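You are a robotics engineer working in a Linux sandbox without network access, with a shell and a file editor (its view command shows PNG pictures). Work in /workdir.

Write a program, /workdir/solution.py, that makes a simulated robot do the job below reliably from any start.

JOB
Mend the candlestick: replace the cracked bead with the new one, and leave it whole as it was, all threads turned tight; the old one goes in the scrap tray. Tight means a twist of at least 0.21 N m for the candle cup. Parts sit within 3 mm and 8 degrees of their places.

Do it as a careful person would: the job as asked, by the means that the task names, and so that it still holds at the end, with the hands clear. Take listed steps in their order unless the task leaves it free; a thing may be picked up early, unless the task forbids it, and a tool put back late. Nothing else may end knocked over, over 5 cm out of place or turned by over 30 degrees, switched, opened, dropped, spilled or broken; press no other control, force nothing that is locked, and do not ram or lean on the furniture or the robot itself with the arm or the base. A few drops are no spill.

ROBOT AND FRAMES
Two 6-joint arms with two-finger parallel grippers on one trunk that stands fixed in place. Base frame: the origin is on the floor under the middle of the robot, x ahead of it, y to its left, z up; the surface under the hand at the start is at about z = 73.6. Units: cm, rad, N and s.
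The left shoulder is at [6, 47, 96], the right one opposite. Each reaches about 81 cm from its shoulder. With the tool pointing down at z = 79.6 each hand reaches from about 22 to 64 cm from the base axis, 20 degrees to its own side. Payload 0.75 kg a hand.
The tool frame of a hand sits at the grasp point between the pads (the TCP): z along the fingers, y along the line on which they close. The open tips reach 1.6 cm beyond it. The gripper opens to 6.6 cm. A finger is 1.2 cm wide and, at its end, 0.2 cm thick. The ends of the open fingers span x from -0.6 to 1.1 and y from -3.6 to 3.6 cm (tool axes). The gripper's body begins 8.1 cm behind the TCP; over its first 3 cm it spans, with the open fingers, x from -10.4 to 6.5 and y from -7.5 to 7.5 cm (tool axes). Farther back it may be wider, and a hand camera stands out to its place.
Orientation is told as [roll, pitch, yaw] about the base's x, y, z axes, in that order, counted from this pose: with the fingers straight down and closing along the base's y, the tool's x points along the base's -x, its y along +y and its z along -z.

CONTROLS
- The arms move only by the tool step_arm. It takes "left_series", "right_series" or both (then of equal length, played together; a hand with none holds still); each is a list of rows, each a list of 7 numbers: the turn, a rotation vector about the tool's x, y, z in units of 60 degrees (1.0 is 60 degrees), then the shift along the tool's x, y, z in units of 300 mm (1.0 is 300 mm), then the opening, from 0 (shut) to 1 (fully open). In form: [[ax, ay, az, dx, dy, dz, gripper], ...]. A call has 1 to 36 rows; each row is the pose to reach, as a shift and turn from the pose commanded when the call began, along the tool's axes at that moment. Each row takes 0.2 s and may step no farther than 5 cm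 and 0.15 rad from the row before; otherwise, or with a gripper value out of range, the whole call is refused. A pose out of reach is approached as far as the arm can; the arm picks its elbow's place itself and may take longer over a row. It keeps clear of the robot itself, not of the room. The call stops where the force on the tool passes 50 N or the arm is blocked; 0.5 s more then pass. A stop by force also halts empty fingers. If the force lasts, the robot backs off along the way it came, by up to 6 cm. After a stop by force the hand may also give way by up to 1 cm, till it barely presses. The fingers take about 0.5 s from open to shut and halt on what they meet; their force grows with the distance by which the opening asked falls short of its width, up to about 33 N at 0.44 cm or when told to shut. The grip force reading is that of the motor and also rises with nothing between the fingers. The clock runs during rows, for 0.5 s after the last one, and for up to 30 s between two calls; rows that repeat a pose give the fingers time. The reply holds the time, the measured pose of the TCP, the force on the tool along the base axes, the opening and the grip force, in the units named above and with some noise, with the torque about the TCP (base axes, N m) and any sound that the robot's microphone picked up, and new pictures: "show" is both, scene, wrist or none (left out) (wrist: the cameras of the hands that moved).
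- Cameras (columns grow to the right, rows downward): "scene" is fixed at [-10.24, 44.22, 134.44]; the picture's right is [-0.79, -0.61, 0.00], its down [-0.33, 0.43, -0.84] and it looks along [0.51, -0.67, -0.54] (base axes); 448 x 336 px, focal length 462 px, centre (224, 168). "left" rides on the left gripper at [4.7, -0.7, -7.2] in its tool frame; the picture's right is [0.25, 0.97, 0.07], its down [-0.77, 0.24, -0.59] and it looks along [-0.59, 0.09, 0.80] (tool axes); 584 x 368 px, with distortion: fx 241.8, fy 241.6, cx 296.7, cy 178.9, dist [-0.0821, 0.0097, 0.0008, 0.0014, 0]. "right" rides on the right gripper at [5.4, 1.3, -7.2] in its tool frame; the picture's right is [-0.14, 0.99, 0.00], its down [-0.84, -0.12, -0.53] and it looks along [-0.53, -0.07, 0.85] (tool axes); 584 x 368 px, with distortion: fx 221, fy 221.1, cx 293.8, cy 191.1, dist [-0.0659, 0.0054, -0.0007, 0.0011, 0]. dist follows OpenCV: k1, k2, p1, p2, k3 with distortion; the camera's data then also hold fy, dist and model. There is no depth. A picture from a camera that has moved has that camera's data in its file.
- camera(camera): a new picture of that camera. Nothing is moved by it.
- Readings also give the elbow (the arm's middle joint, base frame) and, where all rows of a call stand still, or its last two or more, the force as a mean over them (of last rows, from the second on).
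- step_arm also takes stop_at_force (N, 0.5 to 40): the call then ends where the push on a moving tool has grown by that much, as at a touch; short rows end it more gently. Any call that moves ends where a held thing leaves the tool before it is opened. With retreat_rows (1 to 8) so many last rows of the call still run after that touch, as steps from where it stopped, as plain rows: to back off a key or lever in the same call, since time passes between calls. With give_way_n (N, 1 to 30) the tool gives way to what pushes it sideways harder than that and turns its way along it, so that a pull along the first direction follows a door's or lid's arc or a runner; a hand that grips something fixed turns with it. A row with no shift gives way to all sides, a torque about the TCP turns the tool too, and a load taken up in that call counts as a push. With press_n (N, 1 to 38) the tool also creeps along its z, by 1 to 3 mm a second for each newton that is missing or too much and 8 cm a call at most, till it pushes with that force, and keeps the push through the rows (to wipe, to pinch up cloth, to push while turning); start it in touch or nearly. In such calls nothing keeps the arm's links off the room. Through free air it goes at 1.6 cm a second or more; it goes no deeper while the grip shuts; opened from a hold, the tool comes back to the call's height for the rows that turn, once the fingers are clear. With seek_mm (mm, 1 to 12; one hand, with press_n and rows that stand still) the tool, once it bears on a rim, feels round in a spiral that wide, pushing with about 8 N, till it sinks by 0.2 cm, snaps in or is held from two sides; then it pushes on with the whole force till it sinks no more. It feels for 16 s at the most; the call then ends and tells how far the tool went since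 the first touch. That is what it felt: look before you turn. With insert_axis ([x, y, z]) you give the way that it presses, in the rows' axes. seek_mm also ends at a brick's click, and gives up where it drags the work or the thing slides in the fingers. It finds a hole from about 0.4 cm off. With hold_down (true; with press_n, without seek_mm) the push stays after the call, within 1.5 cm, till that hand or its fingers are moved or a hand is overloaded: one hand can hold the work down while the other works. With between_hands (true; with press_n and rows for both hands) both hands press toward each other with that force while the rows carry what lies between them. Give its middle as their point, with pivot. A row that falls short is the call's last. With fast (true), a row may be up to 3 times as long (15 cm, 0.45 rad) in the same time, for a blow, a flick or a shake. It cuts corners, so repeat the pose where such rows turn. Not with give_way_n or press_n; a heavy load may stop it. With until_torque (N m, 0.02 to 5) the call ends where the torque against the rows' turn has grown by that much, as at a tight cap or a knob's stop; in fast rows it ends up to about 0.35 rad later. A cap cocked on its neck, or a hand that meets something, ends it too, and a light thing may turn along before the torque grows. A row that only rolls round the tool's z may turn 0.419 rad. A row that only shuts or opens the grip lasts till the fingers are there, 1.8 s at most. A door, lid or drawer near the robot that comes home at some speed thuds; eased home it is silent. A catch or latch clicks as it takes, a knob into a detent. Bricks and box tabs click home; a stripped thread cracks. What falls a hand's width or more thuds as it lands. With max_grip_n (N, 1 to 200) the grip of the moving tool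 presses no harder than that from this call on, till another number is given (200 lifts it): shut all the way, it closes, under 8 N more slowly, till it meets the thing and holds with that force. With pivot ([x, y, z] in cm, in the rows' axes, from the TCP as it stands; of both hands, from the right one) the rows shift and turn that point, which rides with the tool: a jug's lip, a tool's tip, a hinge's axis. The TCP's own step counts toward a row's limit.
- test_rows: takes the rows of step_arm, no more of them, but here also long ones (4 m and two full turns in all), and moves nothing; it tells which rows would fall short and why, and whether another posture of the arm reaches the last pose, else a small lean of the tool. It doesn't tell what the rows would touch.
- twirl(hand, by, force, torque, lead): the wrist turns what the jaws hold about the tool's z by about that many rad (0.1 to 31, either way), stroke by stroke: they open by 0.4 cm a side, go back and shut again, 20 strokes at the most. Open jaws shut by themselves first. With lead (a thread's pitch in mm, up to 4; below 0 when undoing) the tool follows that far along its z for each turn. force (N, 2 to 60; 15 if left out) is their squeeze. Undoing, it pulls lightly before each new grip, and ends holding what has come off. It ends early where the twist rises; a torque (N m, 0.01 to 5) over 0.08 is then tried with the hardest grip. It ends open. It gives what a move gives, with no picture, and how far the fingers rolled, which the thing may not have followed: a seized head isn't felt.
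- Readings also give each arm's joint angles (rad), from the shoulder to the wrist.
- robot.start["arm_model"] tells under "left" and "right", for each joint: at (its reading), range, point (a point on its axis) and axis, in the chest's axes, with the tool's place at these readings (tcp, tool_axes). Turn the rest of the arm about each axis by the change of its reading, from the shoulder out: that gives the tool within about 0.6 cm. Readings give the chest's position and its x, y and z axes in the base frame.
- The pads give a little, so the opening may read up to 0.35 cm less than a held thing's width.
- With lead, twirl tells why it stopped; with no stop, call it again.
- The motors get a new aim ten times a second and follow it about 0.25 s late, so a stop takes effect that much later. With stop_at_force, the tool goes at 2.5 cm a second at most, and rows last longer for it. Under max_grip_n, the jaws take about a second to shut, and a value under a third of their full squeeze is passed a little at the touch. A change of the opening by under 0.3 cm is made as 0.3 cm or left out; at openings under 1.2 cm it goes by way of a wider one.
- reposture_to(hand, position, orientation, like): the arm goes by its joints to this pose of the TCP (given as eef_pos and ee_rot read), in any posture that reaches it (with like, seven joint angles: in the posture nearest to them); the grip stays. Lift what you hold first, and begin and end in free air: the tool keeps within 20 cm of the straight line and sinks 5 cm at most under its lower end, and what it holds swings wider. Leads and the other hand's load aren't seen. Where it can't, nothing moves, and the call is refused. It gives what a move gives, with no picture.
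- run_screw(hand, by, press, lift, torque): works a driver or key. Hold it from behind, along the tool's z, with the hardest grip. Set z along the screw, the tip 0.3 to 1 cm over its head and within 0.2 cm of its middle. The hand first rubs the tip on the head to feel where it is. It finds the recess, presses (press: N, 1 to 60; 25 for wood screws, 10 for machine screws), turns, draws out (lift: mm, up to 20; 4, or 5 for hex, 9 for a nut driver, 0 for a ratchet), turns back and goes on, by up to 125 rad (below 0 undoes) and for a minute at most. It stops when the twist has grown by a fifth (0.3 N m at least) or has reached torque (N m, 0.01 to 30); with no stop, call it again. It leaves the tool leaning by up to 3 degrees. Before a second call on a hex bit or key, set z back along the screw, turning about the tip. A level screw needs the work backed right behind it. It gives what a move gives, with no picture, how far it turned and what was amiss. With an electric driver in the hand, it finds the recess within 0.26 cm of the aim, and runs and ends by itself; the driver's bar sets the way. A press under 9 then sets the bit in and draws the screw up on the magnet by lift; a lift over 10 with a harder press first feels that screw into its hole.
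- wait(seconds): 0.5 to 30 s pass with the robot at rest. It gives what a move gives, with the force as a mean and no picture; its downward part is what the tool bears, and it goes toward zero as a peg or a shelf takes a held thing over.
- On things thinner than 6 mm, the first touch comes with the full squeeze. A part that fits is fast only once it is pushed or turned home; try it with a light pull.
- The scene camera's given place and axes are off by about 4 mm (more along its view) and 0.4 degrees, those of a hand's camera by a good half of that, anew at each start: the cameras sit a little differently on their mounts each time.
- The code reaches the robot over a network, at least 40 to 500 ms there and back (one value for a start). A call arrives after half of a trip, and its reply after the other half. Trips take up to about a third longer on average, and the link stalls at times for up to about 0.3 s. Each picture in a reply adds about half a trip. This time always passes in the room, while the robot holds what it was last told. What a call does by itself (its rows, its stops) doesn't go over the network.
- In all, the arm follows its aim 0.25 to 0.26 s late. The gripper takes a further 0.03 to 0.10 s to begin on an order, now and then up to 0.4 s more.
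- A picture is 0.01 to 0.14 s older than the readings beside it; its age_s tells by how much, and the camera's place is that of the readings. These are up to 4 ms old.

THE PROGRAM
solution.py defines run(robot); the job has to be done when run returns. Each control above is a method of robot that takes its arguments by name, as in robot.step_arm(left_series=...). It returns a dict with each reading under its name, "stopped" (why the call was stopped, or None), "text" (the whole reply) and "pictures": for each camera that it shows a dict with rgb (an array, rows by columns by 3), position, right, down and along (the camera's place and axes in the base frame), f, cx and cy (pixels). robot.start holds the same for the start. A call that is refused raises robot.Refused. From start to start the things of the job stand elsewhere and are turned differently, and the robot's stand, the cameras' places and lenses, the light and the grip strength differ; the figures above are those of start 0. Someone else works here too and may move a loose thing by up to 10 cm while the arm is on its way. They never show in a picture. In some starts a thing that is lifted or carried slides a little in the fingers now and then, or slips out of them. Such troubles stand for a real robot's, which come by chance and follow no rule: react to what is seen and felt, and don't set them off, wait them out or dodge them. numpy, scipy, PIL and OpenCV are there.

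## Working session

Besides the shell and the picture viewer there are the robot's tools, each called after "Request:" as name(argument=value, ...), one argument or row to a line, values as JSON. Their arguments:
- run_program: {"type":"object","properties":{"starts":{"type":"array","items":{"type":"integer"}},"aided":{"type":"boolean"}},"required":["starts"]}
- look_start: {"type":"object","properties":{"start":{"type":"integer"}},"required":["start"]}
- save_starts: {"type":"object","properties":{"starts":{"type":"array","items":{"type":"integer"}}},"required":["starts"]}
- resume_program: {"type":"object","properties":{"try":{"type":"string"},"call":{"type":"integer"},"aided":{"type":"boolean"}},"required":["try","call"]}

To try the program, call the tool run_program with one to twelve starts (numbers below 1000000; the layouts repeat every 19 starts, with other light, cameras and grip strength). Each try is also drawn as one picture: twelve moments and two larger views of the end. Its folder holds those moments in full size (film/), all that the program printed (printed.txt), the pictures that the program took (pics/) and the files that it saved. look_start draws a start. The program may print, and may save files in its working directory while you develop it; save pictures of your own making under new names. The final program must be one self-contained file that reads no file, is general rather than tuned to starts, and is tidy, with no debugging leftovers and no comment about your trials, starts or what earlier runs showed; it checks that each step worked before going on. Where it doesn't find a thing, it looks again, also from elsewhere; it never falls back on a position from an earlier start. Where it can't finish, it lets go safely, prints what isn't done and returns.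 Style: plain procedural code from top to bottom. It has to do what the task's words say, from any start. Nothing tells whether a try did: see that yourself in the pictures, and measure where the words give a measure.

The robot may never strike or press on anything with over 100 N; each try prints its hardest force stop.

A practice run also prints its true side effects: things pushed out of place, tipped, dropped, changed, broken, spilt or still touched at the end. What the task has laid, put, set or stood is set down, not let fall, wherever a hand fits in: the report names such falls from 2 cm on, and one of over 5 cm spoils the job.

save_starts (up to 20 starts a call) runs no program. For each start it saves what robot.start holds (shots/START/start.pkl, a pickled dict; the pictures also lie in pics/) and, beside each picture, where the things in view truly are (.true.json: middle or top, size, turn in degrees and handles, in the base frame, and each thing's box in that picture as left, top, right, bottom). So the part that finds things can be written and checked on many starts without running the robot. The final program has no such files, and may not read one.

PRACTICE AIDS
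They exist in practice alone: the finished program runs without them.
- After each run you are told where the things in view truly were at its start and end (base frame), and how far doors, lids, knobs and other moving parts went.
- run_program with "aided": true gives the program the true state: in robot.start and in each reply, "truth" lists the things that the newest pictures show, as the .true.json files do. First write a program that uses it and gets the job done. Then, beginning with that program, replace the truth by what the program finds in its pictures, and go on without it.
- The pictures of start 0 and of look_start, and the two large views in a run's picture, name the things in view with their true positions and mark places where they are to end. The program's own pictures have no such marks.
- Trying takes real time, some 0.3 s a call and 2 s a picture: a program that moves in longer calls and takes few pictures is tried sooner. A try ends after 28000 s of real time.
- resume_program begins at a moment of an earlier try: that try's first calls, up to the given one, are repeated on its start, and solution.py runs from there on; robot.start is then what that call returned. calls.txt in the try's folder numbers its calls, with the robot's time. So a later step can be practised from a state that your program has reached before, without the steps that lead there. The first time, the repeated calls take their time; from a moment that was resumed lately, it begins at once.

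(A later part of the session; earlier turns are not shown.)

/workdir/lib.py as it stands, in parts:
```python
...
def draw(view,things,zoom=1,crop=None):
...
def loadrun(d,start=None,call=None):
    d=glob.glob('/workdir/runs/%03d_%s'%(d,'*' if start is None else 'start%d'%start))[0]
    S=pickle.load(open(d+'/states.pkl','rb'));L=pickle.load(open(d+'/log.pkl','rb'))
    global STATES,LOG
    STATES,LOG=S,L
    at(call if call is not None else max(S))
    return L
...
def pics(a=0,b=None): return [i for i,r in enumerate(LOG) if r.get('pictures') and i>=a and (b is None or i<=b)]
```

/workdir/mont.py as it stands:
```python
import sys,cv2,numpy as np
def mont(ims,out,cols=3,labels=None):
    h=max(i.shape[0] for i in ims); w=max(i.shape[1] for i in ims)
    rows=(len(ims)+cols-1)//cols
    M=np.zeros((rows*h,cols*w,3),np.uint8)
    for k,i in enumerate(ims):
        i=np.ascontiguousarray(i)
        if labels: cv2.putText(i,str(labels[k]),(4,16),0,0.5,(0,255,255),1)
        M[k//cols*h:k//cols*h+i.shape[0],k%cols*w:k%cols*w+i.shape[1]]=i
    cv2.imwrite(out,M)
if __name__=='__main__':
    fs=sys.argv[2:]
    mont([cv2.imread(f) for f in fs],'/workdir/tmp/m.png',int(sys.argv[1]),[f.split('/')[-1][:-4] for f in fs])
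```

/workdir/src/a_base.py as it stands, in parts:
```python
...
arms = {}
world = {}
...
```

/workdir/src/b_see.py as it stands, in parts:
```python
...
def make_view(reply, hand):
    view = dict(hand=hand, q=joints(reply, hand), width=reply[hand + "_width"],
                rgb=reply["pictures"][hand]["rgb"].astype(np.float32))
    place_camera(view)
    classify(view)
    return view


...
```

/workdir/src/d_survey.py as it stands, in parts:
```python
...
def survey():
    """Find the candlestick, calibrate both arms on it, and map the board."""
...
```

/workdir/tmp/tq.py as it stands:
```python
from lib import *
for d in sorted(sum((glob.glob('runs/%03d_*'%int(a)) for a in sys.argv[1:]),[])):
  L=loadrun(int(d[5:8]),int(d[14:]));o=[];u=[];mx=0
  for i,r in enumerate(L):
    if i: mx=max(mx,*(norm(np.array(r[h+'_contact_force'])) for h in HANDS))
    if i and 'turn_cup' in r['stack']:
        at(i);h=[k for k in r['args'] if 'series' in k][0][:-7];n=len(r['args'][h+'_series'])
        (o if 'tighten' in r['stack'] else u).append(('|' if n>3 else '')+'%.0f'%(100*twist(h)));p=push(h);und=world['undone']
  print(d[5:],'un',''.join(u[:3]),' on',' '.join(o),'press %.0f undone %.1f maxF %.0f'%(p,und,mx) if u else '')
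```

```bash
cd /workdir && python3 tmp/tq.py 32; cat runs/032_start1031/notes.txt | head -40; echo ------; cat runs/032_start1107/notes.txt | head -60
```

```text
032_start1031 un |-2|-2|-7  on |1 |2 |0 |12 |-19 16 22 27 34 32 press 11 undone 9.5 maxF 19
032_start1033 un |-6|-1|-3  on |1 |3 |1 |5 |-17 26 25 28 31 34 press 10 undone 9.0 maxF 16
032_start1054 un |-7|-3|-5  on |7 |4 |5 |7 |5 |-20 16 25 30 26 36 34 press 2 undone 2.2 maxF 19
032_start1069 un |-2|-1|0  on |7 |5 |2 |15 |15 |-13 22 23 23 26 27 25 24 24 22 24 21 21 23 23 12 21 27 31 36 press 16 undone -0.1 maxF 19
032_start1071 un |-1|-2|2  on |3 |3 |4 |8 |-16 20 21 27 29 30 33 37 press 10 undone 9.0 maxF 16
032_start1081 un |-4|-4|-3  on |3 |1 |-1 |1 |-13 25 26 25 27 32 36 press 11 undone 4.6 maxF 18
032_start1092 un |-6|-1|-2  on |3 |2 |1 |4 |2 |-16 6 8 26 21 8 29 25 16 28 26 12 7 31 38 press 18 undone 1.8 maxF 22
032_start1107 un |-0|0|-1  on |3 |3 |7 |10 |-17 15 13 17 11 15 17 17 12 12 14 17 12 27 27 30 30 35 press 16 undone 8.7 maxF 21
032_start1121 un |-2|-2|-3  on |3 |4 |4 |1 |-2 |-17 24 24 32 29 31 37 press 11 undone 3.5 maxF 17
032_start1134 un |-3|-2|-2  on |5 |3 |4 |2 |-14 22 14 27 29 36 38 press 14 undone 4.5 maxF 17
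032_start1138 un |-4|-4|-6  on |3 |3 |5 |3 |10 |-23 31 32 34 41 press 16 undone 4.3 maxF 19
032_start1152 un |-2|-1|-3  on |3 |4 |1 |3 |3 |-18 24 20 26 25 28 33 40 press 7 undone 3.2 maxF 15
23 calibrate  -> (0.81,0.38,0.37,0.93,0.97,0.94,0.96,0.99,0.98,0.97)
23 survey FAILED the views of the candlestick disagree
46 calibrate  -> (0.86,0.79,0.44,0.92,0.98,0.95,0.98,0.98,0.98,0.96)
46 survey  -> None
52 find_tray () -> [ 37.08 -29.42  77.2 ]
62 find_part (new bead) -> <[33.51  3.55 75.69]  m0.69>
66 find_stick () -> 3
162 unscrew (right) -> None
169 lift_off (right,cup) -> None
178 lower (right,[ 28.8  -15.2   76.34],R(az-36,lean-1)) -> 0.12
181 set_down (right,[ 28.8  -15.2   76.34],R(az-36,lean-1)) -> None
181 take_off (cup) -> None
191 find_part (cup) -> <[ 28.93 -15.24  76.33]  m0.92>
194 find_stick () -> 2
213 lift_off (right,blue bead) -> None
222 lower (right,[ 43.2  -20.8   75.78],R(az35,lean0)) -> -0.15
225 set_down (right,[ 43.2  -20.8   75.78],R(az35,lean0)) -> None
225 take_off (blue bead) -> None
234 find_part (blue bead) -> <[ 43.28 -20.94  75.58]  m0.94>
236 find_stick () -> 1
236 plan (left,cracked bead,[0. 0. 1.],([40.04 -8.7  82.2 ],[40.04 -8.7  89.67]),([ 37.08 -29.42  76.47]),0.30) -> (inf,left,None,None)
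236 plan (right,cracked bead,[0. 0. 1.],([40.04 -8.7  82.2 ],[40.04 -8.7  89.67]),([ 37.08 -29.42  76.47]),0.30) -> (0.52,right,R(az48,lean-0),R(az90,lean-0))
258 lift_off (right,cracked bead) -> None
267 lower (right,[ 37.08 -29.42  76.47],R(az90,lean-0)) -> -0.13
270 set_down (right,[ 37.08 -29.42  76.47],R(az90,lean-0)) -> None
277 find_tray () -> [ 37.13 -29.28  77.2 ]
286 find_part (cracked bead) -> <[ 37.16 -29.38  76.22]  m0.92>
286 scrap (cracked bead) -> None
289 find_stick () -> 0
299 find_part (new bead) -> <[33.6   3.36 75.67]  m0.81>
299 plan (right,new bead,[ 0. -0.  1.],([33.6   3.36 75.67]),([40.07 -8.55 82.26],[40.07 -8.55 89.73]),5) -> (1.86,right,R(az1,lean-0),R(az48,lean-0))
316 pick_up (right,new bead,R(az1,lean-0)) -> None
337 lower (right,[40.05 -8.58 82.28],R(az48,lean-0)) -> -0.10
337 thread (right,R(az48,lean-0)) -> None
343 find_stick () -> 1
343 put_on (new bead) -> None
345 find_stick () -> 1
353 find_part (blue bead) -> <[ 43.25 -20.95  75.62]  m0.94>
353 plan (right,blue bead,[-0. -0.  1.],([ 43.25 -20.95  75.62]),([40.05 -8.78 84.98],[40.05 -8.78 89.5 ]),5) -> (1.57,right,R(az35,lean-0),R(az48,lean-0))
365 pick_up (right,blue bead,R(az35,lean-0)) -> None
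------
23 calibrate  -> (0.70,0.28,0.36,0.70,0.85,0.95,0.91,0.80,0.96,0.84)
23 survey FAILED the views of the candlestick disagree
46 calibrate  -> (0.71,0.29,0.50,0.74,0.81,0.95,0.90,0.85,0.94,0.84)
46 survey FAILED the views of the candlestick disagree
69 calibrate  -> (0.71,0.65,0.74,0.74,0.86,0.94,0.90,0.85,0.97,0.88)
69 survey  -> None
75 find_tray () -> [ 37.05 -29.33  77.01]
85 find_part (new bead) -> <[33.31  3.39 75.53] [0.63 0.78 0.02] m0.64>
89 find_stick () -> 3
164 unscrew (right) -> None
171 lift_off (right,cup) -> None
180 lower (right,[ 28.8  -16.    76.17],R(az114,lean-1)) -> 0.51
183 set_down (right,[ 28.8  -16.    76.17],R(az114,lean-1)) -> None
183 take_off (cup) -> None
193 find_part (cup) -> <[ 28.98 -16.11  76.28]  m0.79>
196 find_stick () -> 2
214 lift_off (right,blue bead) -> None
223 lower (right,[ 43.2 -20.8  75.6],R(az35,lean0)) -> -0.03
226 set_down (right,[ 43.2 -20.8  75.6],R(az35,lean0)) -> None
226 take_off (blue bead) -> None
235 find_part (blue bead) -> <[ 43.17 -21.01  75.51]  m0.93>
237 find_stick () -> 1
237 plan (left,cracked bead,[0. 0. 1.],([39.64 -8.76 82.06],[39.64 -8.76 89.6 ]),([ 37.05 -29.33  76.3 ]),0.30) -> (inf,left,None,None)
237 plan (right,cracked bead,[0. 0. 1.],([39.64 -8.76 82.06],[39.64 -8.76 89.6 ]),([ 37.05 -29.33  76.3 ]),0.30) -> (0.50,right,R(az49,lean-0),R(az90,lean-0))
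260 lift_off (right,cracked bead) -> None
269 lower (right,[ 37.05 -29.33  76.3 ],R(az90,lean-0)) -> -0.05
272 set_down (right,[ 37.05 -29.33  76.3 ],R(az90,lean-0)) -> None
279 find_tray () -> [ 36.97 -29.35  77.01]
288 find_part (cracked bead) -> <[ 37.26 -29.35  76.15]  m0.86>
288 scrap (cracked bead) -> None
291 find_stick () -> 0
301 find_part (new bead) -> <[33.44  3.25 75.67]  m0.77>
301 plan (right,new bead,[ 0. -0.  1.],([33.44  3.25 75.67]),([39.68 -8.82 82.15],[39.68 -8.82 89.69]),5) -> (1.64,right,R(az1,lean-0),R(az49,lean-0))
318 pick_up (right,new bead,R(az1,lean-0)) -> None
339 lower (right,[39.77 -8.77 82.36],R(az49,lean-0)) -> -0.27
339 thread (right,R(az49,lean-0)) -> None
345 find_stick () -> 1
345 put_on (new bead) -> None
347 find_stick () -> 1
355 find_part (blue bead) -> <[ 43.12 -21.07  75.5 ]  m0.94>
355 plan (right,blue bead,[-0. -0.  1.],([ 43.12 -21.07  75.5 ]),([39.62 -8.93 84.78],[39.62 -8.93 89.34]),5) -> (1.46,right,R(az35,lean-0),R(az49,lean-0))
369 pick_up (right,blue bead,R(az35,lean-0)) -> None
392 lower (right,[39.72 -8.98 85.08],R(az49,lean-1)) -> -0.28
392 thread (right,R(az49,lean-0)) -> None
397 find_stick () -> 2
397 put_on (blue bead) -> None
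399 find_stick () -> 2
408 find_part (cup) -> <[ 28.97 -16.15  76.26]  m0.82>
408 plan (right,cup,[-0. -0.  1.],([ 28.97 -16.15  76.26]),([39.46 -9.2  88.05],[39.46 -9.2  90.02]),5) -> (0.47,right,R(az113,lean-0),R(az48,lean-0))
414 pick_up FAILED the cup isn't where it lay
414 put_on FAILED the cup isn't where it lay
414 screw_on FAILED the cup isn't where it lay
417 find_stick () -> 2
426 find_part (cup) -> <[ 33.2  -21.48  76.25]  m0.74>
426 plan (right,cup,[-0. -0.  1.],([ 33.2  -21.48  76.25]),([39.43 -9.17 88.05],[39.43 -9.17 90.02]),5) -> (0.68,right,R(az-77,lean-0),R(az49,lean-0))
443 pick_up (right,cup,R(az-77,lean-0)) -> None
456 lower (right,[39.44 -9.18 88.26],R(az49,lean0)) -> 0.11
456 thread (right,R(az49,lean-0)) -> None
463 find_stick () -> 3
463 put_on (cup) -> None
```

```bash
cd /workdir && wc -l src/*.py && cat src/d_survey.py
```

```text
  143 src/a_base.py
  243 src/b_see.py
  161 src/c_move.py
  140 src/d_survey.py
  178 src/e_find.py
  103 src/f_plan.py
  216 src/g_handle.py
  142 src/h_job.py
 1326 total
# ---------------------------------------------------------------- survey

def spot_candlestick(view, parts, spread):
    """The candlestick, made of these solids, anywhere in a picture, or None."""
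    best = dict(match=0.45)
    for colour, seat in parts[2:5][::-1]:
        for pixel in blobs(view, colour)[:5]:
            height = world["scale"] * seat
            bead = on_level(view, pixel, world["bench"] + height)
            for stretch in (1.0, 0.85, 1.15) if spread[1] > 1 else (1.0,):
                guess = body(parts, view["eye"] + stretch * (bead - view["eye"]) - height * UP)
                if best["match"] < 0.7 and 15 < guess["at"][0] < 68 and abs(guess["at"][1]) < 40:
                    found = fit([view], guess, spread, (12, 10, 8, 5, 3, 2))
                    stands = abs(found["at"][2] - world["bench"]) < 2.5 * spread[1] and found["axis"][2] > 0.97
                    if stands and found["match"] > best["match"]:
                        best = found
    return best if "at" in best else None


def learn_colours(hand, sightings):
    """Take this camera's grey from the felt round the foot, and its orange and brass from the candlestick."""
    def gather(layer, radius, height):
        values = []
        for view, thing in sightings:
            pixels = project(view, thing["at"] + world["scale"] * (radius * CIRCLE + height * thing["axis"]))[None]
            values += list(sample(view[layer], pixels)[sample(view["free"], pixels) > 0.99])
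        return np.array(values)

    felt = np.vstack([gather("rgb", radius, 0) for radius in (6.0, 6.5, 7.0)]) + 1
    arms[hand]["white"] = np.median(felt / felt.mean(1, keepdims=True), axis=0)
    for view, _ in sightings:
        classify(view)
    arms[hand]["hues"] = [np.median(hues[hues < 70]) for hues in (gather("hue", 1.2, 8.0), gather("hue", 3.8, 1.0))]
    arms[hand]["vivid"] = np.clip(np.median(gather("sat", 1.2, 8.0)), 0.55, 0.78)
    for view, _ in sightings:
        classify(view)


def calibrate(sightings):
    """Joint offsets of the arms, and the candlestick's place and scale, from (view, fitted candlestick) pairs."""
    spread = np.r_[np.tile([0.02, 0.012, 0.012, 0.06, 0.04, 0.06, 0.4, 0.4, 0.3], 2), 5, 5, 5, 0.04]
    usual = np.r_[np.zeros(18), np.median([thing["at"] for _, thing in sightings], 0), 0.96]

    def apply(x):
        for i, hand in enumerate(HANDS):
            arms[hand].update(offset=x[9 * i:9 * i + 6], shift=x[9 * i + 6:9 * i + 9])
        world.update(stick=body(WHOLE, x[18:21]), scale=x[21])
        for view, _ in sightings:
            place_camera(view)
        return np.concatenate([misfit(e, x[18:21], tilt) for e, tilt in zip(edges, tilts)]), 3 * (x - usual) / spread

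    edges = [find_edges(view, thing, 2) for view, thing in sightings]
    tilts = [turn(np.cross(thing["axis"], UP)) for _, thing in sightings]
    state = usual
    for tolerance in (20, 2, 0.7):
        state = state + solve(lambda x: apply(state + x), spread, tolerance)
        apply(state)
        edges = [find_edges(view, world["stick"], min(tolerance + 2, 8)) for view, _ in sightings]
        tilts = [np.eye(3)] * len(edges)
    return [np.sum(np.abs(misfit(e, world["stick"]["at"])) < 1.5) / (len(e["expected"]) + 1) for e in edges]


def sweep(hands):
    """Views of the whole bench."""
    for hand in hands:
        side = 1 if hand == "left" else -1
        for x, y, spin, lean in [(34, 12, -50, 0), (32, 6, 20, 0), (42, 8, -30, 15), (44, 24, -60, 0),
                                 (34, 28, 10, 0), (36, 16, 100, 0)]:
            place = np.array([x, side * y, world["bench"] + 26])
            travel(hand, place, stance(hand, place, side * spin, lean))
            yield look(hand)


def look_at(hand, point, spin=0.0, back=4.0, low=False):
    """Look at a point from above and behind, going no farther than the arm reaches."""
    tcp = np.r_[point[:2], world["bench"] + world["height"]] + back * stance(hand, point, spin)[:, 0]
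    out, excess = outward(hand, tcp), max(distance(hand, tcp) - 53, 0)
    lean = min(excess / 40, 0.35)
    tcp -= (excess - 20 * lean) * out
    tcp[0] = max(tcp[0], TRUNK - 6.5)
    if low and norm((tcp - world["stick"]["at"])[:2]) > 11:
        tcp[2] = world["bench"] + 13
    travel(hand, tcp, turn(lean * np.cross(out, UP)) @ stance(hand, point, spin))
    return look(hand)


def survey():
    """Find the candlestick, calibrate both arms on it, and map the board."""
    rough, world["scale"] = (3.0, 3.0, 0.08), 0.96
    for arm in arms.values():
        arm.update(white=np.array([1.05, 1.02, 0.93]), hues=(25.0, 43.0), vivid=0.72,
                   offset=np.zeros(6), shift=np.zeros(3))
    views = [make_view(world["robot"].start, hand) for hand in HANDS]
    seen = [stick for stick in (spot_candlestick(view, WHOLE, rough) for view in views) if stick]
    seen = seen or [next(filter(None, (spot_candlestick(view, WHOLE, rough) for view in sweep(HANDS))), None)]
    require(seen[0], "the candlestick isn't to be seen")
    place, sightings = max(seen, key=lambda stick: stick["match"])["at"], []
    for hand in sorted(HANDS, key=lambda hand: -distance(hand, place)):
        taken = [look_at(hand, place, spin, back) for spin, back in [(0, 20), (-45, 15), (45, 15), (0, 11)]]
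        if hand == nearer(place):
            taken += [look_at(hand, place, spin) for spin in (-120, 120)]
        locate_camera(hand, taken)
        for view in taken:
            place_camera(view)
            classify(view)
        found = [pair for pair in ((view, spot_candlestick(view, WHOLE, rough)) for view in taken) if pair[1]]
        require(len(found) >= 2, f"the {hand} camera doesn't make out the candlestick")
        learn_colours(hand, found)
        sightings += [(view, fit([view], stick, rough, (5, 3, 2))) for view, stick in found]
        views += taken
    require(min(calibrate(sightings)) > 0.4, "the views of the candlestick disagree")
    world["bench"] = world["stick"]["at"][2]
    for view in views:
        place_camera(view)
        classify(view)
    map_board(views)
    spot_tray(views)


def chart(views, layer, height):
    """For each cell of the plan, at this height over the board: how far the views agree on a material there."""
    points = np.dstack([GRID, np.full(GRID.shape[:2], world["bench"] + height)])
    total, count = 0, 0.01
    for view in views:
        pixels, free = project(view, points), without(view, world["stick"], 1)["free"]
        total, count = total + sample(view[layer] * free, pixels), count + sample(free, pixels)
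    return total / count


def map_board(views):
    """The outline of the felt round the candlestick, and the cells well inside it."""
    felt = (chart(views, "grey", 0.0) > 0.6).astype(np.uint8)
    _, labels = cv2.connectedComponents(cv2.erode(felt, np.ones((5, 5))))
    around = labels[(norm(GRID - world["stick"]["at"][:2]) < 8) & (labels > 0)]
    require(len(around), "no free felt is to be seen round the candlestick")
    felt = (labels == np.bincount(around).argmax()).astype(np.uint8)
    world["board"] = cv2.convexHull(GRID[felt > 0].astype(np.float32))
    world["room"] = GRID[cv2.distanceTransform(felt, cv2.DIST_L2, 5) > 5]
```

```bash
cd /workdir && cat lib.py; cat exp/log.py; head -30 runs/032_start1107/calls.txt; ls runs/032_start1107/pics | head -40
```

```text
import glob,pickle,time,sys
exec(''.join(open(f).read() for f in sorted(glob.glob('/workdir/src/[a-y]_*.py'))))
from mont import mont
np.set_printoptions(precision=2,suppress=True,linewidth=200)
def draw(view,things,zoom=1,crop=None):
    im=np.ascontiguousarray(view['rgb'][:,:,::-1]).astype(np.uint8)
    im=cv2.resize(im,None,fx=zoom,fy=zoom,interpolation=cv2.INTER_CUBIC);P=[]
    for t in things:
        if t is None: continue
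        pts,n,k=outline(view,t);px=project(view,t['at']+world['scale']*pts);P+=list(px)
        for u in px: cv2.circle(im,tuple(((u+.5)*zoom).astype(int)),0 if zoom<3 else 1,(0,255,0),-1)
        if zoom>1:
            for u in find_edges(view,t,3)['pixels']: cv2.circle(im,tuple(((u+.5)*zoom).astype(int)),0 if zoom<3 else 1,(255,0,255),-1)
    if crop and P:
        c=((np.min(P,0)+np.max(P,0))/2*zoom).astype(int);x=int(np.clip(c[0]-crop[0]//2,0,im.shape[1]-crop[0]));y=int(np.clip(c[1]-crop[1]//2,0,im.shape[0]-crop[1]))
        im=im[y:y+crop[1],x:x+crop[0]]
    return im
def loadrun(d,start=None,call=None):
    d=glob.glob('/workdir/runs/%03d_%s'%(d,'*' if start is None else 'start%d'%start))[0]
    S=pickle.load(open(d+'/states.pkl','rb'));L=pickle.load(open(d+'/log.pkl','rb'))
    global STATES,LOG
    STATES,LOG=S,L
    at(call if call is not None else max(S))
    return L
def at(call):
    a,w=STATES[call];arms.update({h:{'vivid':.75,**v} for h,v in a.items()});world.update(w);world['reply']=LOG[call]
def view_at(call):
    at(call);h=[k for k in LOG[call]['pictures'] if k!='scene'][0]
    return make_view(LOG[call],h)
def pics(a=0,b=None): return [i for i,r in enumerate(LOG) if r.get('pictures') and i>=a and (b is None or i<=b)]


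import pickle,copy,time,sys,inspect,zlib
np.set_printoptions(precision=2,suppress=True,linewidth=200)
class Rec:
    def __init__(s,r): s.r=r;s.start=r.start;s.Refused=r.Refused;s.log=[dict(r.start,call='start')];s.states={}
    def __getattr__(s,n):
        def f(**k):
            fr=sys._getframe(1);st=[]
            while fr and fr.f_code.co_name not in('run','attempt'): 
                if fr.f_code.co_name!='wrapped':st.append(fr.f_code.co_name)
                fr=fr.f_back
            s.states[len(s.log)-1]=state()
            o=getattr(s.r,n)(**k);s.log.append(dict(o,call=n,args=k,stack=st[::-1]))
            extra=[l for l in o['text'].split('\n') if not l.startswith(('left_','right_','clock','chest','right joints','left joints','stops so far','head pan'))]
            if extra:note('   !',*extra)
            return o
        return f
def state(): return ({h:dict(a,load=a['load'] and dict(a['load'])) for h,a in arms.items()},{k:(dict(v) if k=='loose' else v) for k,v in world.items() if k not in('robot','reply')})
NOTES=[]
def note(*a): NOTES.append(' '.join(map(str,(len(world['robot'].log)-1,*a))))
def tru(*names):
    return ' '.join(f"{t['name'].split()[-2][:4]}{t['centre']}t{t['tilt']}" for t in world['reply'].get('truth',[]) if any(n in t['name'] for n in names) and 'tilt' in t)
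def short(v):
    if isinstance(v,dict) and 'at' in v: return f"<{v['at']} {v['axis'] if v['axis'][2]<.99 else ''} m{v.get('match',0):.2f}>"
    if isinstance(v,np.ndarray) and v.shape==(3,3): return f"R(az{np.degrees(np.arctan2(-v[1,0],-v[0,0])):.0f},lean{-np.degrees(np.arcsin(v[2,0])):.0f})"
    if isinstance(v,(tuple,list)): return '('+','.join(map(short,v))+')'
    if isinstance(v,dict): return '{}'
    if isinstance(v,float): return '%.2f'%v
    return str(v)
def trace(name,args=True):
    f=globals()[name]
    def wrapped(*a,**k):
        try: r=f(*a,**k)
        except RuntimeError as e: note(name,'FAILED',e);raise
        note(name,short(a) if args else '','->',short(r));return r
    globals()[name]=wrapped
for n in 'find_stick find_tray find_part plan lower pick_up set_down lift_off thread draw_nearer unscrew tighten take_off scrap put_on screw_on'.split():
    if n in globals():trace(n)
for n in 'calibrate survey'.split(): trace(n,False)
_run=run
def run(robot):
    robot=Rec(robot);world['robot']=robot;t=time.time()
    try: (trial if 'trial' in globals() else _run)(robot)
    finally:
        robot.states[len(robot.log)-1]=state()
        pickle.dump(robot.log,open('log.pkl','wb'));pickle.dump(robot.states,open('states.pkl','wb'));open('notes.txt','w').write('\n'.join(NOTES)+'\n');print('real',round(time.time()-t),'cpu',round(time.process_time()))

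def resume(robot,run,start,call):
    import glob
    a,w=pickle.load(open(glob.glob('/workdir/runs/%03d_start%d'%(run,start))[0]+'/states.pkl','rb'))[call]
    arms.update(a);world.update(w,robot=robot,reply=robot.start)
1 2.1 s step_arm
2 5.3 s step_arm
3 6.2 s step_arm
4 9.9 s step_arm
5 10.8 s step_arm
6 16.9 s step_arm
7 17.8 s step_arm
8 21.3 s step_arm
9 22.2 s step_arm
10 27.2 s step_arm
11 30.2 s step_arm
12 31.1 s step_arm
13 35.0 s step_arm
14 35.8 s step_arm
15 42.4 s step_arm
16 43.2 s step_arm
17 47.3 s step_arm
18 48.1 s step_arm
19 53.9 s step_arm
20 54.7 s step_arm
21 62.7 s step_arm
22 65.5 s step_arm
23 66.4 s step_arm
24 75.4 s step_arm
25 79.2 s step_arm
26 80.1 s step_arm
27 83.8 s step_arm
28 84.7 s step_arm
29 90.8 s step_arm
30 91.6 s step_arm
000_left.json
000_left.png
000_right.json
000_right.png
000_scene.json
000_scene.png
004_left.json
004_left.png
006_left.json
006_left.png
010_left.json
010_left.png
012_left.json
012_left.png
017_right.json
017_right.png
019_right.json
019_right.png
023_right.json
023_right.png
025_right.json
025_right.png
029_right.json
029_right.png
033_right.json
033_right.png
037_left.json
037_left.png
040_left.json
040_left.png
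043_left.json
043_left.png
045_left.json
045_left.png
050_right.json
050_right.png
052_right.json
052_right.png
056_right.json
056_right.png
```

```bash
cd /workdir && cat src/a_base.py src/b_see.py
```

```text
"""Mend the candlestick: swap the cracked bead for the new one and screw the cup tight again."""
import cv2
import numpy as np
from scipy.optimize import least_squares
from scipy.spatial.transform import Rotation

HANDS = ("left", "right")
JOINTS = [0, 1, 3, 4, 5, 6]
UP = np.array([0.0, 0.0, 1.0])
TOOL_DOWN = np.diag([-1.0, 1.0, -1.0])
CIRCLE = np.array([[np.cos(angle), np.sin(angle), 0] for angle in np.radians(range(0, 360, 5))])
GRID = np.moveaxis(np.mgrid[12:72:0.4, -44:44:0.4], 0, -1)
BENCH = 74.5
TRUNK = 26.5
REACH = 57.3
OPENING = 6.6
HOLD = np.array([0.15, 0.0, 0.55])
LEAD = np.array([[-2, -30, -6, -3, -4, -3], [2, 0, 6, 3, 4, 3]]) / 1000
SPINS = range(-150, 151, 30)
LEANS = range(-30, 41, 10)
TIGHT = 0.21
PRESSES = (9, 16, 4, 23)
THREAD = 31.0

# Solids of revolution: colour and (radius, height) profile in cm, at scale 1.
SHAPES = {
    "foot": ("brass", [(4.95, 0.5), (1.1, 2.0)]),
    "spacer": ("brass", [(1.3, -0.4), (1.3, 0.4)]),
    "blue": ("blue", [(1.0, -1.39), (1.36, -1.14), (1.54, -0.64), (1.6, 0), (1.54, 0.64), (1.36, 1.14), (1.0, 1.39)]),
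    "orange": ("orange", [(0.8, -1.6), (1.5, -1.12), (1.98, -0.35), (1.98, 0.35), (1.5, 1.12), (0.8, 1.6)]),
    "cup": ("brass", [(1.1, -2.0), (1.5, -1.55), (1.5, 1.7)]),
    "lip": ("brass", [(1.69, 1.75), (1.69, 1.95)]),
}
PARTS = {
    "cracked bead": dict(shapes=["orange"], seat=8.38, half=1.6, radius=1.98, level=1),
    "new bead": dict(shapes=["orange"], seat=8.38, half=1.6, radius=1.98, level=1),
    "blue bead": dict(shapes=["blue"], seat=11.37, half=1.39, radius=1.6, level=2),
    "cup": dict(shapes=["cup", "lip"], seat=14.76, half=2.0, radius=1.5, level=3),
}
# The candlestick's solids with their heights, with none to all three of the upper parts on the rod.
WHOLE = [("foot", 0.0), ("spacer", 3.5), ("blue", 5.38), ("orange", 8.38), ("blue", 11.37),
         ("cup", 14.76), ("lip", 14.76)]
STACKS = [WHOLE[:3], WHOLE[:4], WHOLE[:5], WHOLE]
ROD_TOP = 13.8

arms = {}
world = {}


def require(condition, trouble):
    if not condition:
        raise RuntimeError(trouble)


# ---------------------------------------------------------------- geometry

def norm(v):
    return np.linalg.norm(v, axis=-1)


def unit(v):
    return v / (norm(v)[..., None] + 1e-12)


def turn(rotation):
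    return cv2.Rodrigues(np.array(rotation, float))[0]


def rotvec(matrix):
    return Rotation.from_matrix(matrix).as_rotvec()


def nearest_rotation(matrix):
    u, _, vt = np.linalg.svd(matrix)
    return u @ vt


def across(axis):
    """Two unit vectors square to the axis and to each other."""
    first = unit(np.cross(axis, np.eye(3)[np.argmin(np.abs(axis))]))
    return np.array([first, np.cross(axis, first)])


def forward(hand, q, jacobian=False):
    """Tool position and axes at true joint angles q."""
    arm = arms[hand]
    rot, shift, axes, points = np.eye(3), arm["shift"], [], []
    for axis, point, angle in zip(arm["axes"], arm["points"], q - arm["at"]):
        axes.append(rot @ axis)
        points.append(rot @ point + shift)
        rot = rot @ turn(axis * angle)
        shift = points[-1] - rot @ point
    tcp = rot @ arm["tcp"] + shift
    if jacobian:
        return tcp, rot @ arm["tool"], np.vstack([np.cross(axes, tcp - np.array(points)).T, np.transpose(axes)])
    return tcp, rot @ arm["tool"]


def inverse(hand, tcp, tool, q, shoulder=True):
    """True joint angles nearest to q that put the tool at this pose, or as near to it as the arm reaches."""
    low, high = arms[hand]["limits"].T + arms[hand]["offset"] + [[0.03], [-0.03]]
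    low[[2, 4]] = arms[hand]["straight"] + 0.3, 0.22
    lever = np.repeat([1, 20 if shoulder else 2], 3)
    for _ in range(60):
        at, axes, jacobian = forward(hand, q, True)
        error = np.r_[tcp - at, rotvec(tool @ axes.T)] * lever
        jacobian = jacobian * lever[:, None] * [1, shoulder, 1, 1, 1, 1]
        for _ in range(2):
            step = np.linalg.solve(jacobian.T @ jacobian + 0.05 * np.eye(6), jacobian.T @ error)
            jacobian[:, :5] *= ((q > low) | (step > 0))[:5]
        q = q + step * 0.3 / max(0.3, np.abs(step).max())
        q = np.r_[np.clip(q, low, high)[:5], (q[5] + np.pi) % (2 * np.pi) - np.pi]
        if np.abs(step).max() < 1e-5:
            break
    return np.clip(q, low, high)


def joints(reply, hand):
    return np.array(reply[hand + "_joint angles"])[JOINTS]


def set_up(robot):
    start = robot.start
    world.update(robot=robot, reply=start, bench=BENCH, height=24.0, undone=0.0,
                 loose={}, rim=np.zeros((0, 3)), tried=[])
    for hand in HANDS:
        model, picture = start["arm_model"][hand], start["pictures"][hand]
        chest = np.array(start["chest position"])
        tool = Rotation.from_euler("xyz", start[hand + "_ee_rot"]).as_matrix() @ TOOL_DOWN
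        at, axes, points = (np.array(model[key])[JOINTS] for key in ("at", "axis", "point"))
        upper, lower = points[2] - points[1], points[4] - points[2]
        arms[hand] = dict(
            at=at, axes=unit(axes), points=points + chest, limits=np.array(model["range"])[JOINTS],
            tcp=model["tcp"] + chest, tool=nearest_rotation(np.transpose(model["tool_axes"])),
            length=norm(upper) + norm(lower), hand=norm(model["tcp"] - points[4]),
            straight=at[2] - np.arccos(unit(upper) @ unit(lower)), sense=np.sign(axes[5] @ model["tool_axes"][2]),
            eye=tool.T @ (picture["position"] - np.array(start[hand + "_eef_pos"])),
            eye_axes=tool.T @ nearest_rotation(np.transpose([picture[key] for key in ("right", "down", "along")])),
            focal=np.array([picture["f"], picture.get("fy", picture["f"])]),
            centre=np.array([picture["cx"], picture["cy"]]), dist=np.array(picture.get("dist", np.zeros(5)), float),
            aim=joints(start, hand), lead=LEAD, grip=1.0, load=None, parked=False)


# ---------------------------------------------------------------- pictures

def ramp(x, low, high):
    return np.clip((x - low) / (high - low), 0, 1)


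def make_view(reply, hand):
    view = dict(hand=hand, q=joints(reply, hand), width=reply[hand + "_width"],
                rgb=reply["pictures"][hand]["rgb"].astype(np.float32))
    place_camera(view)
    classify(view)
    return view


def place_camera(view):
    arm = arms[view["hand"]]
    view["tcp"], view["tool"] = forward(view["hand"], view["q"] + arm["offset"])
    view["eye"], view["axes"] = view["tcp"] + view["tool"] @ arm["eye"], view["tool"] @ arm["eye_axes"]


def lens(hand, points):
    """Pixels of points given in the camera's own axes."""
    arm = arms[hand]
    k1, k2, p1, p2, k3 = arm["dist"]
    depth = np.maximum(points[..., 2], 0.4 * norm(points[..., :2]))
    x, y = points[..., 0] / depth, points[..., 1] / depth
    r = x * x + y * y
    gain = 1 + r * (k1 + r * (k2 + r * k3))
    bent = [x * gain + 2 * p1 * x * y + p2 * (r + 2 * x * x), y * gain + 2 * p2 * x * y + p1 * (r + 2 * y * y)]
    return np.stack(bent, -1) * arm["focal"] + arm["centre"]


def project(view, points):
    return lens(view["hand"], (points - view["eye"]) @ view["axes"])


def ray(view, pixels):
    arm = arms[view["hand"]]
    bent = (np.reshape(pixels, (-1, 1, 2)) - arm["centre"]) / arm["focal"]
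    flat = cv2.undistortPointsIter(bent, np.eye(3), arm["dist"], None, None, (3, 30, 1e-7))[:, 0]
    return np.squeeze(unit(np.c_[flat, np.ones(len(flat))]) @ view["axes"].T)


def on_level(view, pixels, z):
    rays = ray(view, pixels)
    return view["eye"] + rays * (z - view["eye"][2]) / np.minimum(rays[..., 2:], -0.05)


def sample(image, pixels):
    """Values of the image at a two-dimensional array of pixels, zero outside."""
    return cv2.remap(image, pixels.astype(np.float32), None, cv2.INTER_LINEAR)


def cover(mask, pixels, border):
    hull = cv2.convexHull(np.round(pixels).astype(np.int32))
    cv2.fillConvexPoly(mask, hull, 0)
    cv2.polylines(mask, [hull], True, 0, border)


def finger_edges(width, side, back):
    """Front outer, front inner, rear inner and rear outer edge of a finger, `back` cm behind its tip."""
    tips = np.array([[0.76, 0.28, 1.6], [0.76, 0.0, 1.6], [-0.2, 0.0, 1.6], [-0.2, 0.28, 1.6]])
    slopes = np.array([[0.209, 0.417, -1], [0.17, 0.0, -1], [-0.354, 0.097, -1], [-0.209, 0.417, -1]])
    return (tips[:, None] + [0, width / 2, 0] + slopes[:, None] * np.reshape(back, (-1, 1))) * [1, side, 1]


def classify(view):
    """Add to the view how much each pixel looks like each material, and which pixels the fingers leave free."""
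    arm = arms[view["hand"]]
    balanced = cv2.GaussianBlur(view["rgb"] / arm["white"].astype(np.float32), (0, 0), 0.8)
    hue, sat, value = cv2.split(cv2.cvtColor(balanced, cv2.COLOR_RGB2HSV))
    hue = (hue + 60) % 360 - 60
    orange, brass = arm["hues"]
    split, lit = (orange + brass) / 2, ramp(value * sat, 8, 16)
    view["blue"] = lit * ramp(sat, 0.28, 0.48) * ramp(np.abs(hue - 232), 35, 20)
    view["orange"] = lit * ramp(hue, orange - 14, orange - 9) * ramp(hue, split + 3, split - 2)
    view["orange"] *= ramp(sat, arm["vivid"] - 0.26, arm["vivid"] - 0.06)
    view["brass"] = lit * ramp(hue, split - 6, split - 1) * ramp(hue, brass + 28, brass + 18)
    view["brass"] *= 0.55 * ramp(sat, 0.16, 0.34) + 0.45 * ramp(sat, 0.34, 0.58)
    view["red"] = lit * ramp(balanced[..., 1] / (balanced[..., 0] + 1), 0.88, 0.48)
    view["grey"] = ramp(sat, 0.26, 0.16) * ramp(value, 22, 32)
    view.update(hue=hue, sat=sat)
    free = np.zeros(hue.shape, np.float32)
    free[4:-4, 4:-4] = 1
    for side in (-1, 1):
        corners = finger_edges(view["width"], side, [0, 1.5, 3, 4.5, 6, 7.5]).reshape(-1, 3)
        cover(free, lens(view["hand"], (corners - arm["eye"]) @ arm["eye_axes"]), 7)
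    view["free"] = free


def locate_camera(hand, views):
    """Correct the camera's place on the hand by where the open fingertips show."""
    arm = arms[hand]
    grey = np.mean([view["rgb"].max(2) for view in views], axis=0)
    points, tangents = [], []
    for side in (-1, 1):
        outer, front, rear, _ = finger_edges(6.6, side, np.linspace(0, 2.6, 12))
        for line in (outer[:0:-1], np.linspace(front[0], rear[0], 14)[3:-3], rear[1:]):
            points += list(line)
            tangents += [side * unit(line[1] - line[0])] * len(line)
    points, tangents = (points - arm["eye"]) @ arm["eye_axes"], tangents @ arm["eye_axes"]
    normals = unit(lens(hand, points + 0.01 * tangents) - lens(hand, points)) @ [[0, 1], [-1, 0]]
    grid = np.mgrid[-0.8:0.81:0.08, -0.8:0.81:0.08, -1.4:1.41:0.2].reshape(3, -1).T
    pixels, soft = lens(hand, points - grid[:, None]), cv2.GaussianBlur(np.log(grey + 20), (0, 0), 1.2)
    contrast = np.clip(sample(soft, pixels + 2 * normals) - sample(soft, pixels - 2 * normals), -0.7, 0.7)
    error = grid[contrast.mean(1).argmax()]
    for reach in (4, 2.5):
        steps, pixels = np.arange(-reach, reach + 0.1, 0.25), lens(hand, points - error)
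        line = pixels[:, None] + normals[:, None] * steps[:, None]
        slope = sample(grey, line + normals[:, None]) - sample(grey, line - normals[:, None])
        weight = np.maximum(slope - 0.6 * slope.max(1, keepdims=True), 1e-9)
        found = pixels + normals * (weight @ steps / weight.sum(1))[:, None]
        error = least_squares(lambda e: ((lens(hand, points - e) - found) * normals).sum(1), error,
                              loss="soft_l1", f_scale=0.3).x
    arm["eye"] = arm["eye"] + arm["eye_axes"] @ error


# ---------------------------------------------------------------- outlines

def body(parts, at, axis=UP):
    return dict(parts=list(parts), at=np.array(at, float), axis=np.array(axis, float))


def part(name, at, axis=UP):
    return body([(shape, 0.0) for shape in PARTS[name]["shapes"]], at, axis)


def size(name, measure):
    return world["scale"] * PARTS[name][measure]


def surface(name, base, axis):
    circle = CIRCLE[:, :2] @ across(axis)
    return np.vstack([radius * circle + (base + height) * axis for radius, height in SHAPES[name][1]])


def outline(view, thing):
    """Visible outline of a thing: points (relative to its base, at scale 1), picture normals, part numbers."""
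    names, found = [name for name, _ in thing["parts"]], []
    solids = [surface(name, height, thing["axis"]) for name, height in thing["parts"]]
    images = [project(view, thing["at"] + world["scale"] * points) for points in solids]
    sights = [view["eye"] - thing["at"] - world["scale"] * points.mean(0) for points in solids]
    for number, (name, points, pixels, sight) in enumerate(zip(names, solids, images, sights)):
        free = view["free"].copy()
        for other, image in enumerate(images):
            alike = SHAPES[names[other]][0] == SHAPES[name][0] and (name, names[other]) != ("lip", "cup")
            if other != number and (alike or norm(sights[other]) < norm(sight)):
                cover(free, image, 3)
        hull = cv2.convexHull(pixels.astype(np.float32), returnPoints=False).ravel()
        ahead = np.roll(hull, -1)
        sides = pixels[ahead] - pixels[hull]
        length = np.r_[0, np.cumsum(norm(sides))]
        share, side = np.modf(np.interp(np.arange(0, length[-1] - 0.01, 2.5), length, np.arange(len(length))))
        side = side.astype(int)
        rim = points[hull[side]] + share[:, None] * (points[ahead[side]] - points[hull[side]])
        seen = sample(free, project(view, thing["at"] + world["scale"] * rim)[None])[0] > 0.99
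        if name == "lip":  # it doesn't stand out against the cup's own wall
            seen &= unit(rim - points.mean(0)) @ unit(sight) < 0.12
        if name == "cup":  # at a grazing angle the wall only mirrors what lies around
            seen &= abs(unit(sight) @ thing["axis"]) < 0.88
        found.append((rim[seen], unit(sides[side][seen]) @ [[0, -1], [1, 0]], np.full(seen.sum(), number)))
    return [np.concatenate(column) for column in zip(*found)]


def without(view, thing, first=0):
    """The view with the thing's solids, from the given one on, taken out of its free pixels."""
    free = view["free"].copy()
    for name, base in thing["parts"][first:]:
        cover(free, project(view, thing["at"] + world["scale"] * surface(name, base, thing["axis"])), 9)
    return dict(view, free=free)


def find_edges(view, thing, reach):
    """Search within `reach` pixels of the expected outline for where each part's colour ends."""
    points, normals, numbers = outline(view, thing)
    edges = dict(view=view, points=points, normals=normals, pixels=normals, numbers=numbers, expected=numbers)
    if not len(points):
        return edges
    pixels = project(view, thing["at"] + world["scale"] * points)
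    steps = np.arange(-reach - 4, reach + 4.1, 0.5)
    line = pixels[:, None] + normals[:, None] * steps[:, None]
    like = np.zeros(line.shape[:2])
    for number in set(numbers):
        like[numbers == number] = sample(view[SHAPES[thing["parts"][number][0]][0]], line[numbers == number])
    total = np.cumsum(like, axis=1) - like / 2
    drop = (2 * total[:, 8:-8] - total[:, :-16] - total[:, 16:]) / 8
    best = (drop * (1 - 0.3 * (steps[8:-8] / reach) ** 2)).argmax(1)
    pixels = pixels + normals * steps[8:-8][best, None]
    steps = np.arange(-3, 3.1, 0.5)
    for _ in range(2):
        colour = sample(view["rgb"], pixels[:, None] + normals[:, None] * steps[:, None])
        colour = colour - 0.6 * colour.mean(2, keepdims=True)
        inner, outer = colour[:, :2].mean(1), colour[:, -2:].mean(1)
        slope = -np.diff(np.einsum("ntc,nc->nt", colour, unit(inner - outer)), axis=1)
        weight = np.maximum(slope - 0.4 * slope.max(1, keepdims=True), 1e-9)
        pixels = pixels + normals * (weight @ (steps[1:] - 0.25) / weight.sum(1))[:, None]
    good = (drop.max(1) > 0.25) & (sample(view["free"], pixels[None])[0] > 0.99)
    return dict(edges, points=points[good], normals=normals[good], pixels=pixels[good], numbers=numbers[good])


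def misfit(edges, at, tilt=np.eye(3)):
    pixels = project(edges["view"], at + world["scale"] * edges["points"] @ tilt.T)
    return ((pixels - edges["pixels"]) * edges["normals"]).sum(1)


def solve(residuals, spread, tolerance, rounds=3):
    """Robust least squares from zero: residuals(x) gives pixel errors and priors, spread the size of each unknown."""
    x = np.zeros(len(spread))
    for _ in range(rounds):
        errors, priors = residuals(x)
        weight = np.r_[1 / np.sqrt(1 + (errors / tolerance) ** 2) / (2 * tolerance), np.ones(len(priors))]
        now = np.r_[errors, priors]
        slopes = np.transpose([(np.concatenate(residuals(x + step)) - now) * 1e3 for step in np.diag(spread) / 1e3])
        x = x - spread * np.linalg.lstsq(slopes * weight[:, None], now * weight, rcond=None)[0]
    return x


def fit(views, guess, spread=(1.0, 0.2, 0.003), reaches=(10, 6, 3, 2)):
    """Move the thing till its outline lies on the pictures; spread: expected error sideways, in height, in tilt."""
    thing = dict(guess)
    spread = np.array(spread)[[0, 0, 1, 2, 2]]
    for reach in reaches:
        edges = [find_edges(view, thing, reach) for view in views]
        sideways = across(thing["axis"])
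        so_far = np.r_[thing["at"] - guess["at"], sideways @ np.cross(guess["axis"], thing["axis"])]
        x = solve(lambda x: (np.concatenate([misfit(e, thing["at"] + x[:3], turn(x[3:] @ sideways)) for e in edges]),
                             (so_far + x) / spread), spread, reach / 4)
        thing.update(at=thing["at"] + x[:3], axis=turn(x[3:] @ sideways) @ thing["axis"])
    edges = [find_edges(view, thing, 3) for view in views]
    count = len(thing["parts"])
    hits = sum(np.bincount(e["numbers"][np.abs(misfit(e, thing["at"])) < 1.2], minlength=count) for e in edges)
    expected = sum(np.bincount(e["expected"], minlength=count) for e in edges)
    closeness = sum(np.exp(-misfit(e, thing["at"]) ** 2).sum() for e in edges) / (expected.sum() + 6)
    return dict(thing, match=hits.sum() / (expected.sum() + 6), matches=hits / (expected + 2), closeness=closeness)


def blobs(view, colour, smallest=25):
    """Centres of the patches of a colour, largest first."""
    mask = (view[colour] * view["free"] > 0.5).astype(np.uint8)
    _, _, stats, centres = cv2.connectedComponentsWithStats(cv2.morphologyEx(mask, cv2.MORPH_OPEN, np.ones((3, 3))))
    return [centres[i] for i in 1 + np.argsort(-stats[1:, 4]) if stats[i, 4] >= smallest]
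```

```bash
cd /workdir && cat > tmp/sv2.py <<'E'
import sys
exec(open('/workdir/lib.py').read())
run,start=int(sys.argv[1]),int(sys.argv[2])
L=loadrun(run,start,0)
class R: start=L[0]
world['robot']=R
P=iter(pics(int(sys.argv[3]) if len(sys.argv)>3 else 1))
def look_at(hand,*a,**k):
    c=next(P);v=make_view(L[c],hand);v['call']=c;return v
_c=calibrate
def calibrate(s):
    for v,t in s: print(v['call'],v['hand'],t['at'],t['axis'],round(t['match'],2),t['matches'])
    ims=[draw(v,[t]) for v,t in s]
    r=_c(s);print(np.round(r,2));print(world['stick']['at'],world['scale'],[(a['offset'],a['shift']) for a in arms.values()])
    ims2=[draw(v,[world['stick']]) for v,t in s]
    mont(ims[:4]+ims2[:4],'/workdir/tmp/o.png',4)
    return r
try: survey()
except RuntimeError as e: print(e)
E
python3 tmp/sv2.py 32 1107; cp tmp/o.png tmp/o1.png; python3 tmp/sv2.py 32 1031
```

```text
3 left [40.43 -9.9  72.94] [-0.1  -0.07  0.99] 0.77 [0.95 0.   0.85 0.78 0.88 0.4  0.27]
5 left [ 42.74 -10.77  74.29] [-0.09 -0.03  1.  ] 0.84 [0.96 0.   0.86 0.74 0.88 0.48 0.75]
7 left [40.63 -7.3  71.44] [-0.1  -0.09  0.99] 0.92 [0.96 0.   0.83 0.79 0.87 0.89 0.8 ]
9 left [41.35 -8.96 73.06] [-0.1  -0.06  0.99] 0.77 [0.96 0.   0.83 0.75 0.86 0.67 0.  ]
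12 right [38.15 -6.77 73.  ] [0.04 0.01 1.  ] 0.82 [0.95 0.   0.85 0.89 0.88 0.75 0.07]
14 right [37.98 -7.34 73.48] [ 0.02 -0.01  1.  ] 0.91 [0.88 0.   0.77 0.86 0.87 0.9  0.89]
16 right [39.32 -7.27 72.53] [ 0.06 -0.    1.  ] 0.87 [0.96 0.   0.86 0.84 0.89 0.75 0.44]
18 right [38.56 -7.4  73.39] [ 0.04 -0.    1.  ] 0.8 [0.96 0.   0.83 0.86 0.83 0.45 0.37]
20 right [38.79 -7.96 73.62] [ 0.03 -0.02  1.  ] 0.91 [0.97 0.   0.   0.71 0.   0.   0.93]
23 right [39.12 -8.14 73.18] [ 0.05 -0.02  1.  ] 0.87 [0.97 0.   0.64 0.83 0.8  0.91 0.54]
[0.7  0.28 0.36 0.7  0.85 0.95 0.91 0.8  0.96 0.84]
[39.83 -8.6  74.11] 0.9367860647898599 [(array([-0.02, -0.  , -0.  ,  0.08,  0.  ,  0.09]), array([0.08, 0.09, 0.03])), (array([ 0.  ,  0.  , -0.  , -0.03, -0.01,  0.07]), array([-0.09, -0.08, -0.04]))]
the views of the candlestick disagree
3 left [ 40.26 -10.21  72.91] [-0.1  -0.05  0.99] 0.87 [0.95 0.   0.85 0.83 0.88 0.84 0.36]
5 left [ 42.65 -10.91  74.45] [-0.11 -0.02  0.99] 0.93 [0.96 0.   0.85 0.79 0.87 0.9  0.81]
7 left [40.14 -7.51 71.41] [-0.1  -0.07  0.99] 0.9 [0.96 0.   0.86 0.83 0.88 0.9  0.47]
9 left [41.29 -9.24 73.  ] [-0.1  -0.05  0.99] 0.92 [0.96 0.   0.86 0.85 0.86 0.9  0.74]
12 right [38.27 -6.48 73.01] [ 0.04 -0.01  1.  ] 0.93 [0.96 0.   0.87 0.81 0.89 0.9  0.81]
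14 right [37.9  -7.1  73.71] [ 0.03 -0.02  1.  ] 0.91 [0.91 0.   0.86 0.86 0.88 0.91 0.75]
16 right [39.58 -7.2  72.75] [ 0.04 -0.01  1.  ] 0.93 [0.96 0.   0.86 0.86 0.9  0.91 0.71]
18 right [38.65 -7.09 73.22] [ 0.03 -0.01  1.  ] 0.94 [0.97 0.   0.87 0.87 0.86 0.88 0.85]
20 right [38.62 -8.15 73.58] [ 0.03 -0.02  1.  ] 0.93 [0.97 0.   0.   0.8  0.25 0.   0.94]
23 right [39.39 -8.33 73.35] [ 0.04 -0.01  1.  ] 0.93 [0.97 0.   0.85 0.84 0.8  0.87 0.84]
[0.81 0.38 0.37 0.93 0.97 0.94 0.96 0.99 0.98 0.97]
[40.04 -8.73 74.3 ] 0.924175745371006 [(array([-0.03, -0.  , -0.  ,  0.09, -0.  ,  0.1 ]), array([0.12, 0.13, 0.02])), (array([ 0.  ,  0.01, -0.  , -0.03, -0.01,  0.08]), array([-0.12, -0.12, -0.02]))]
the views of the candlestick disagree
```

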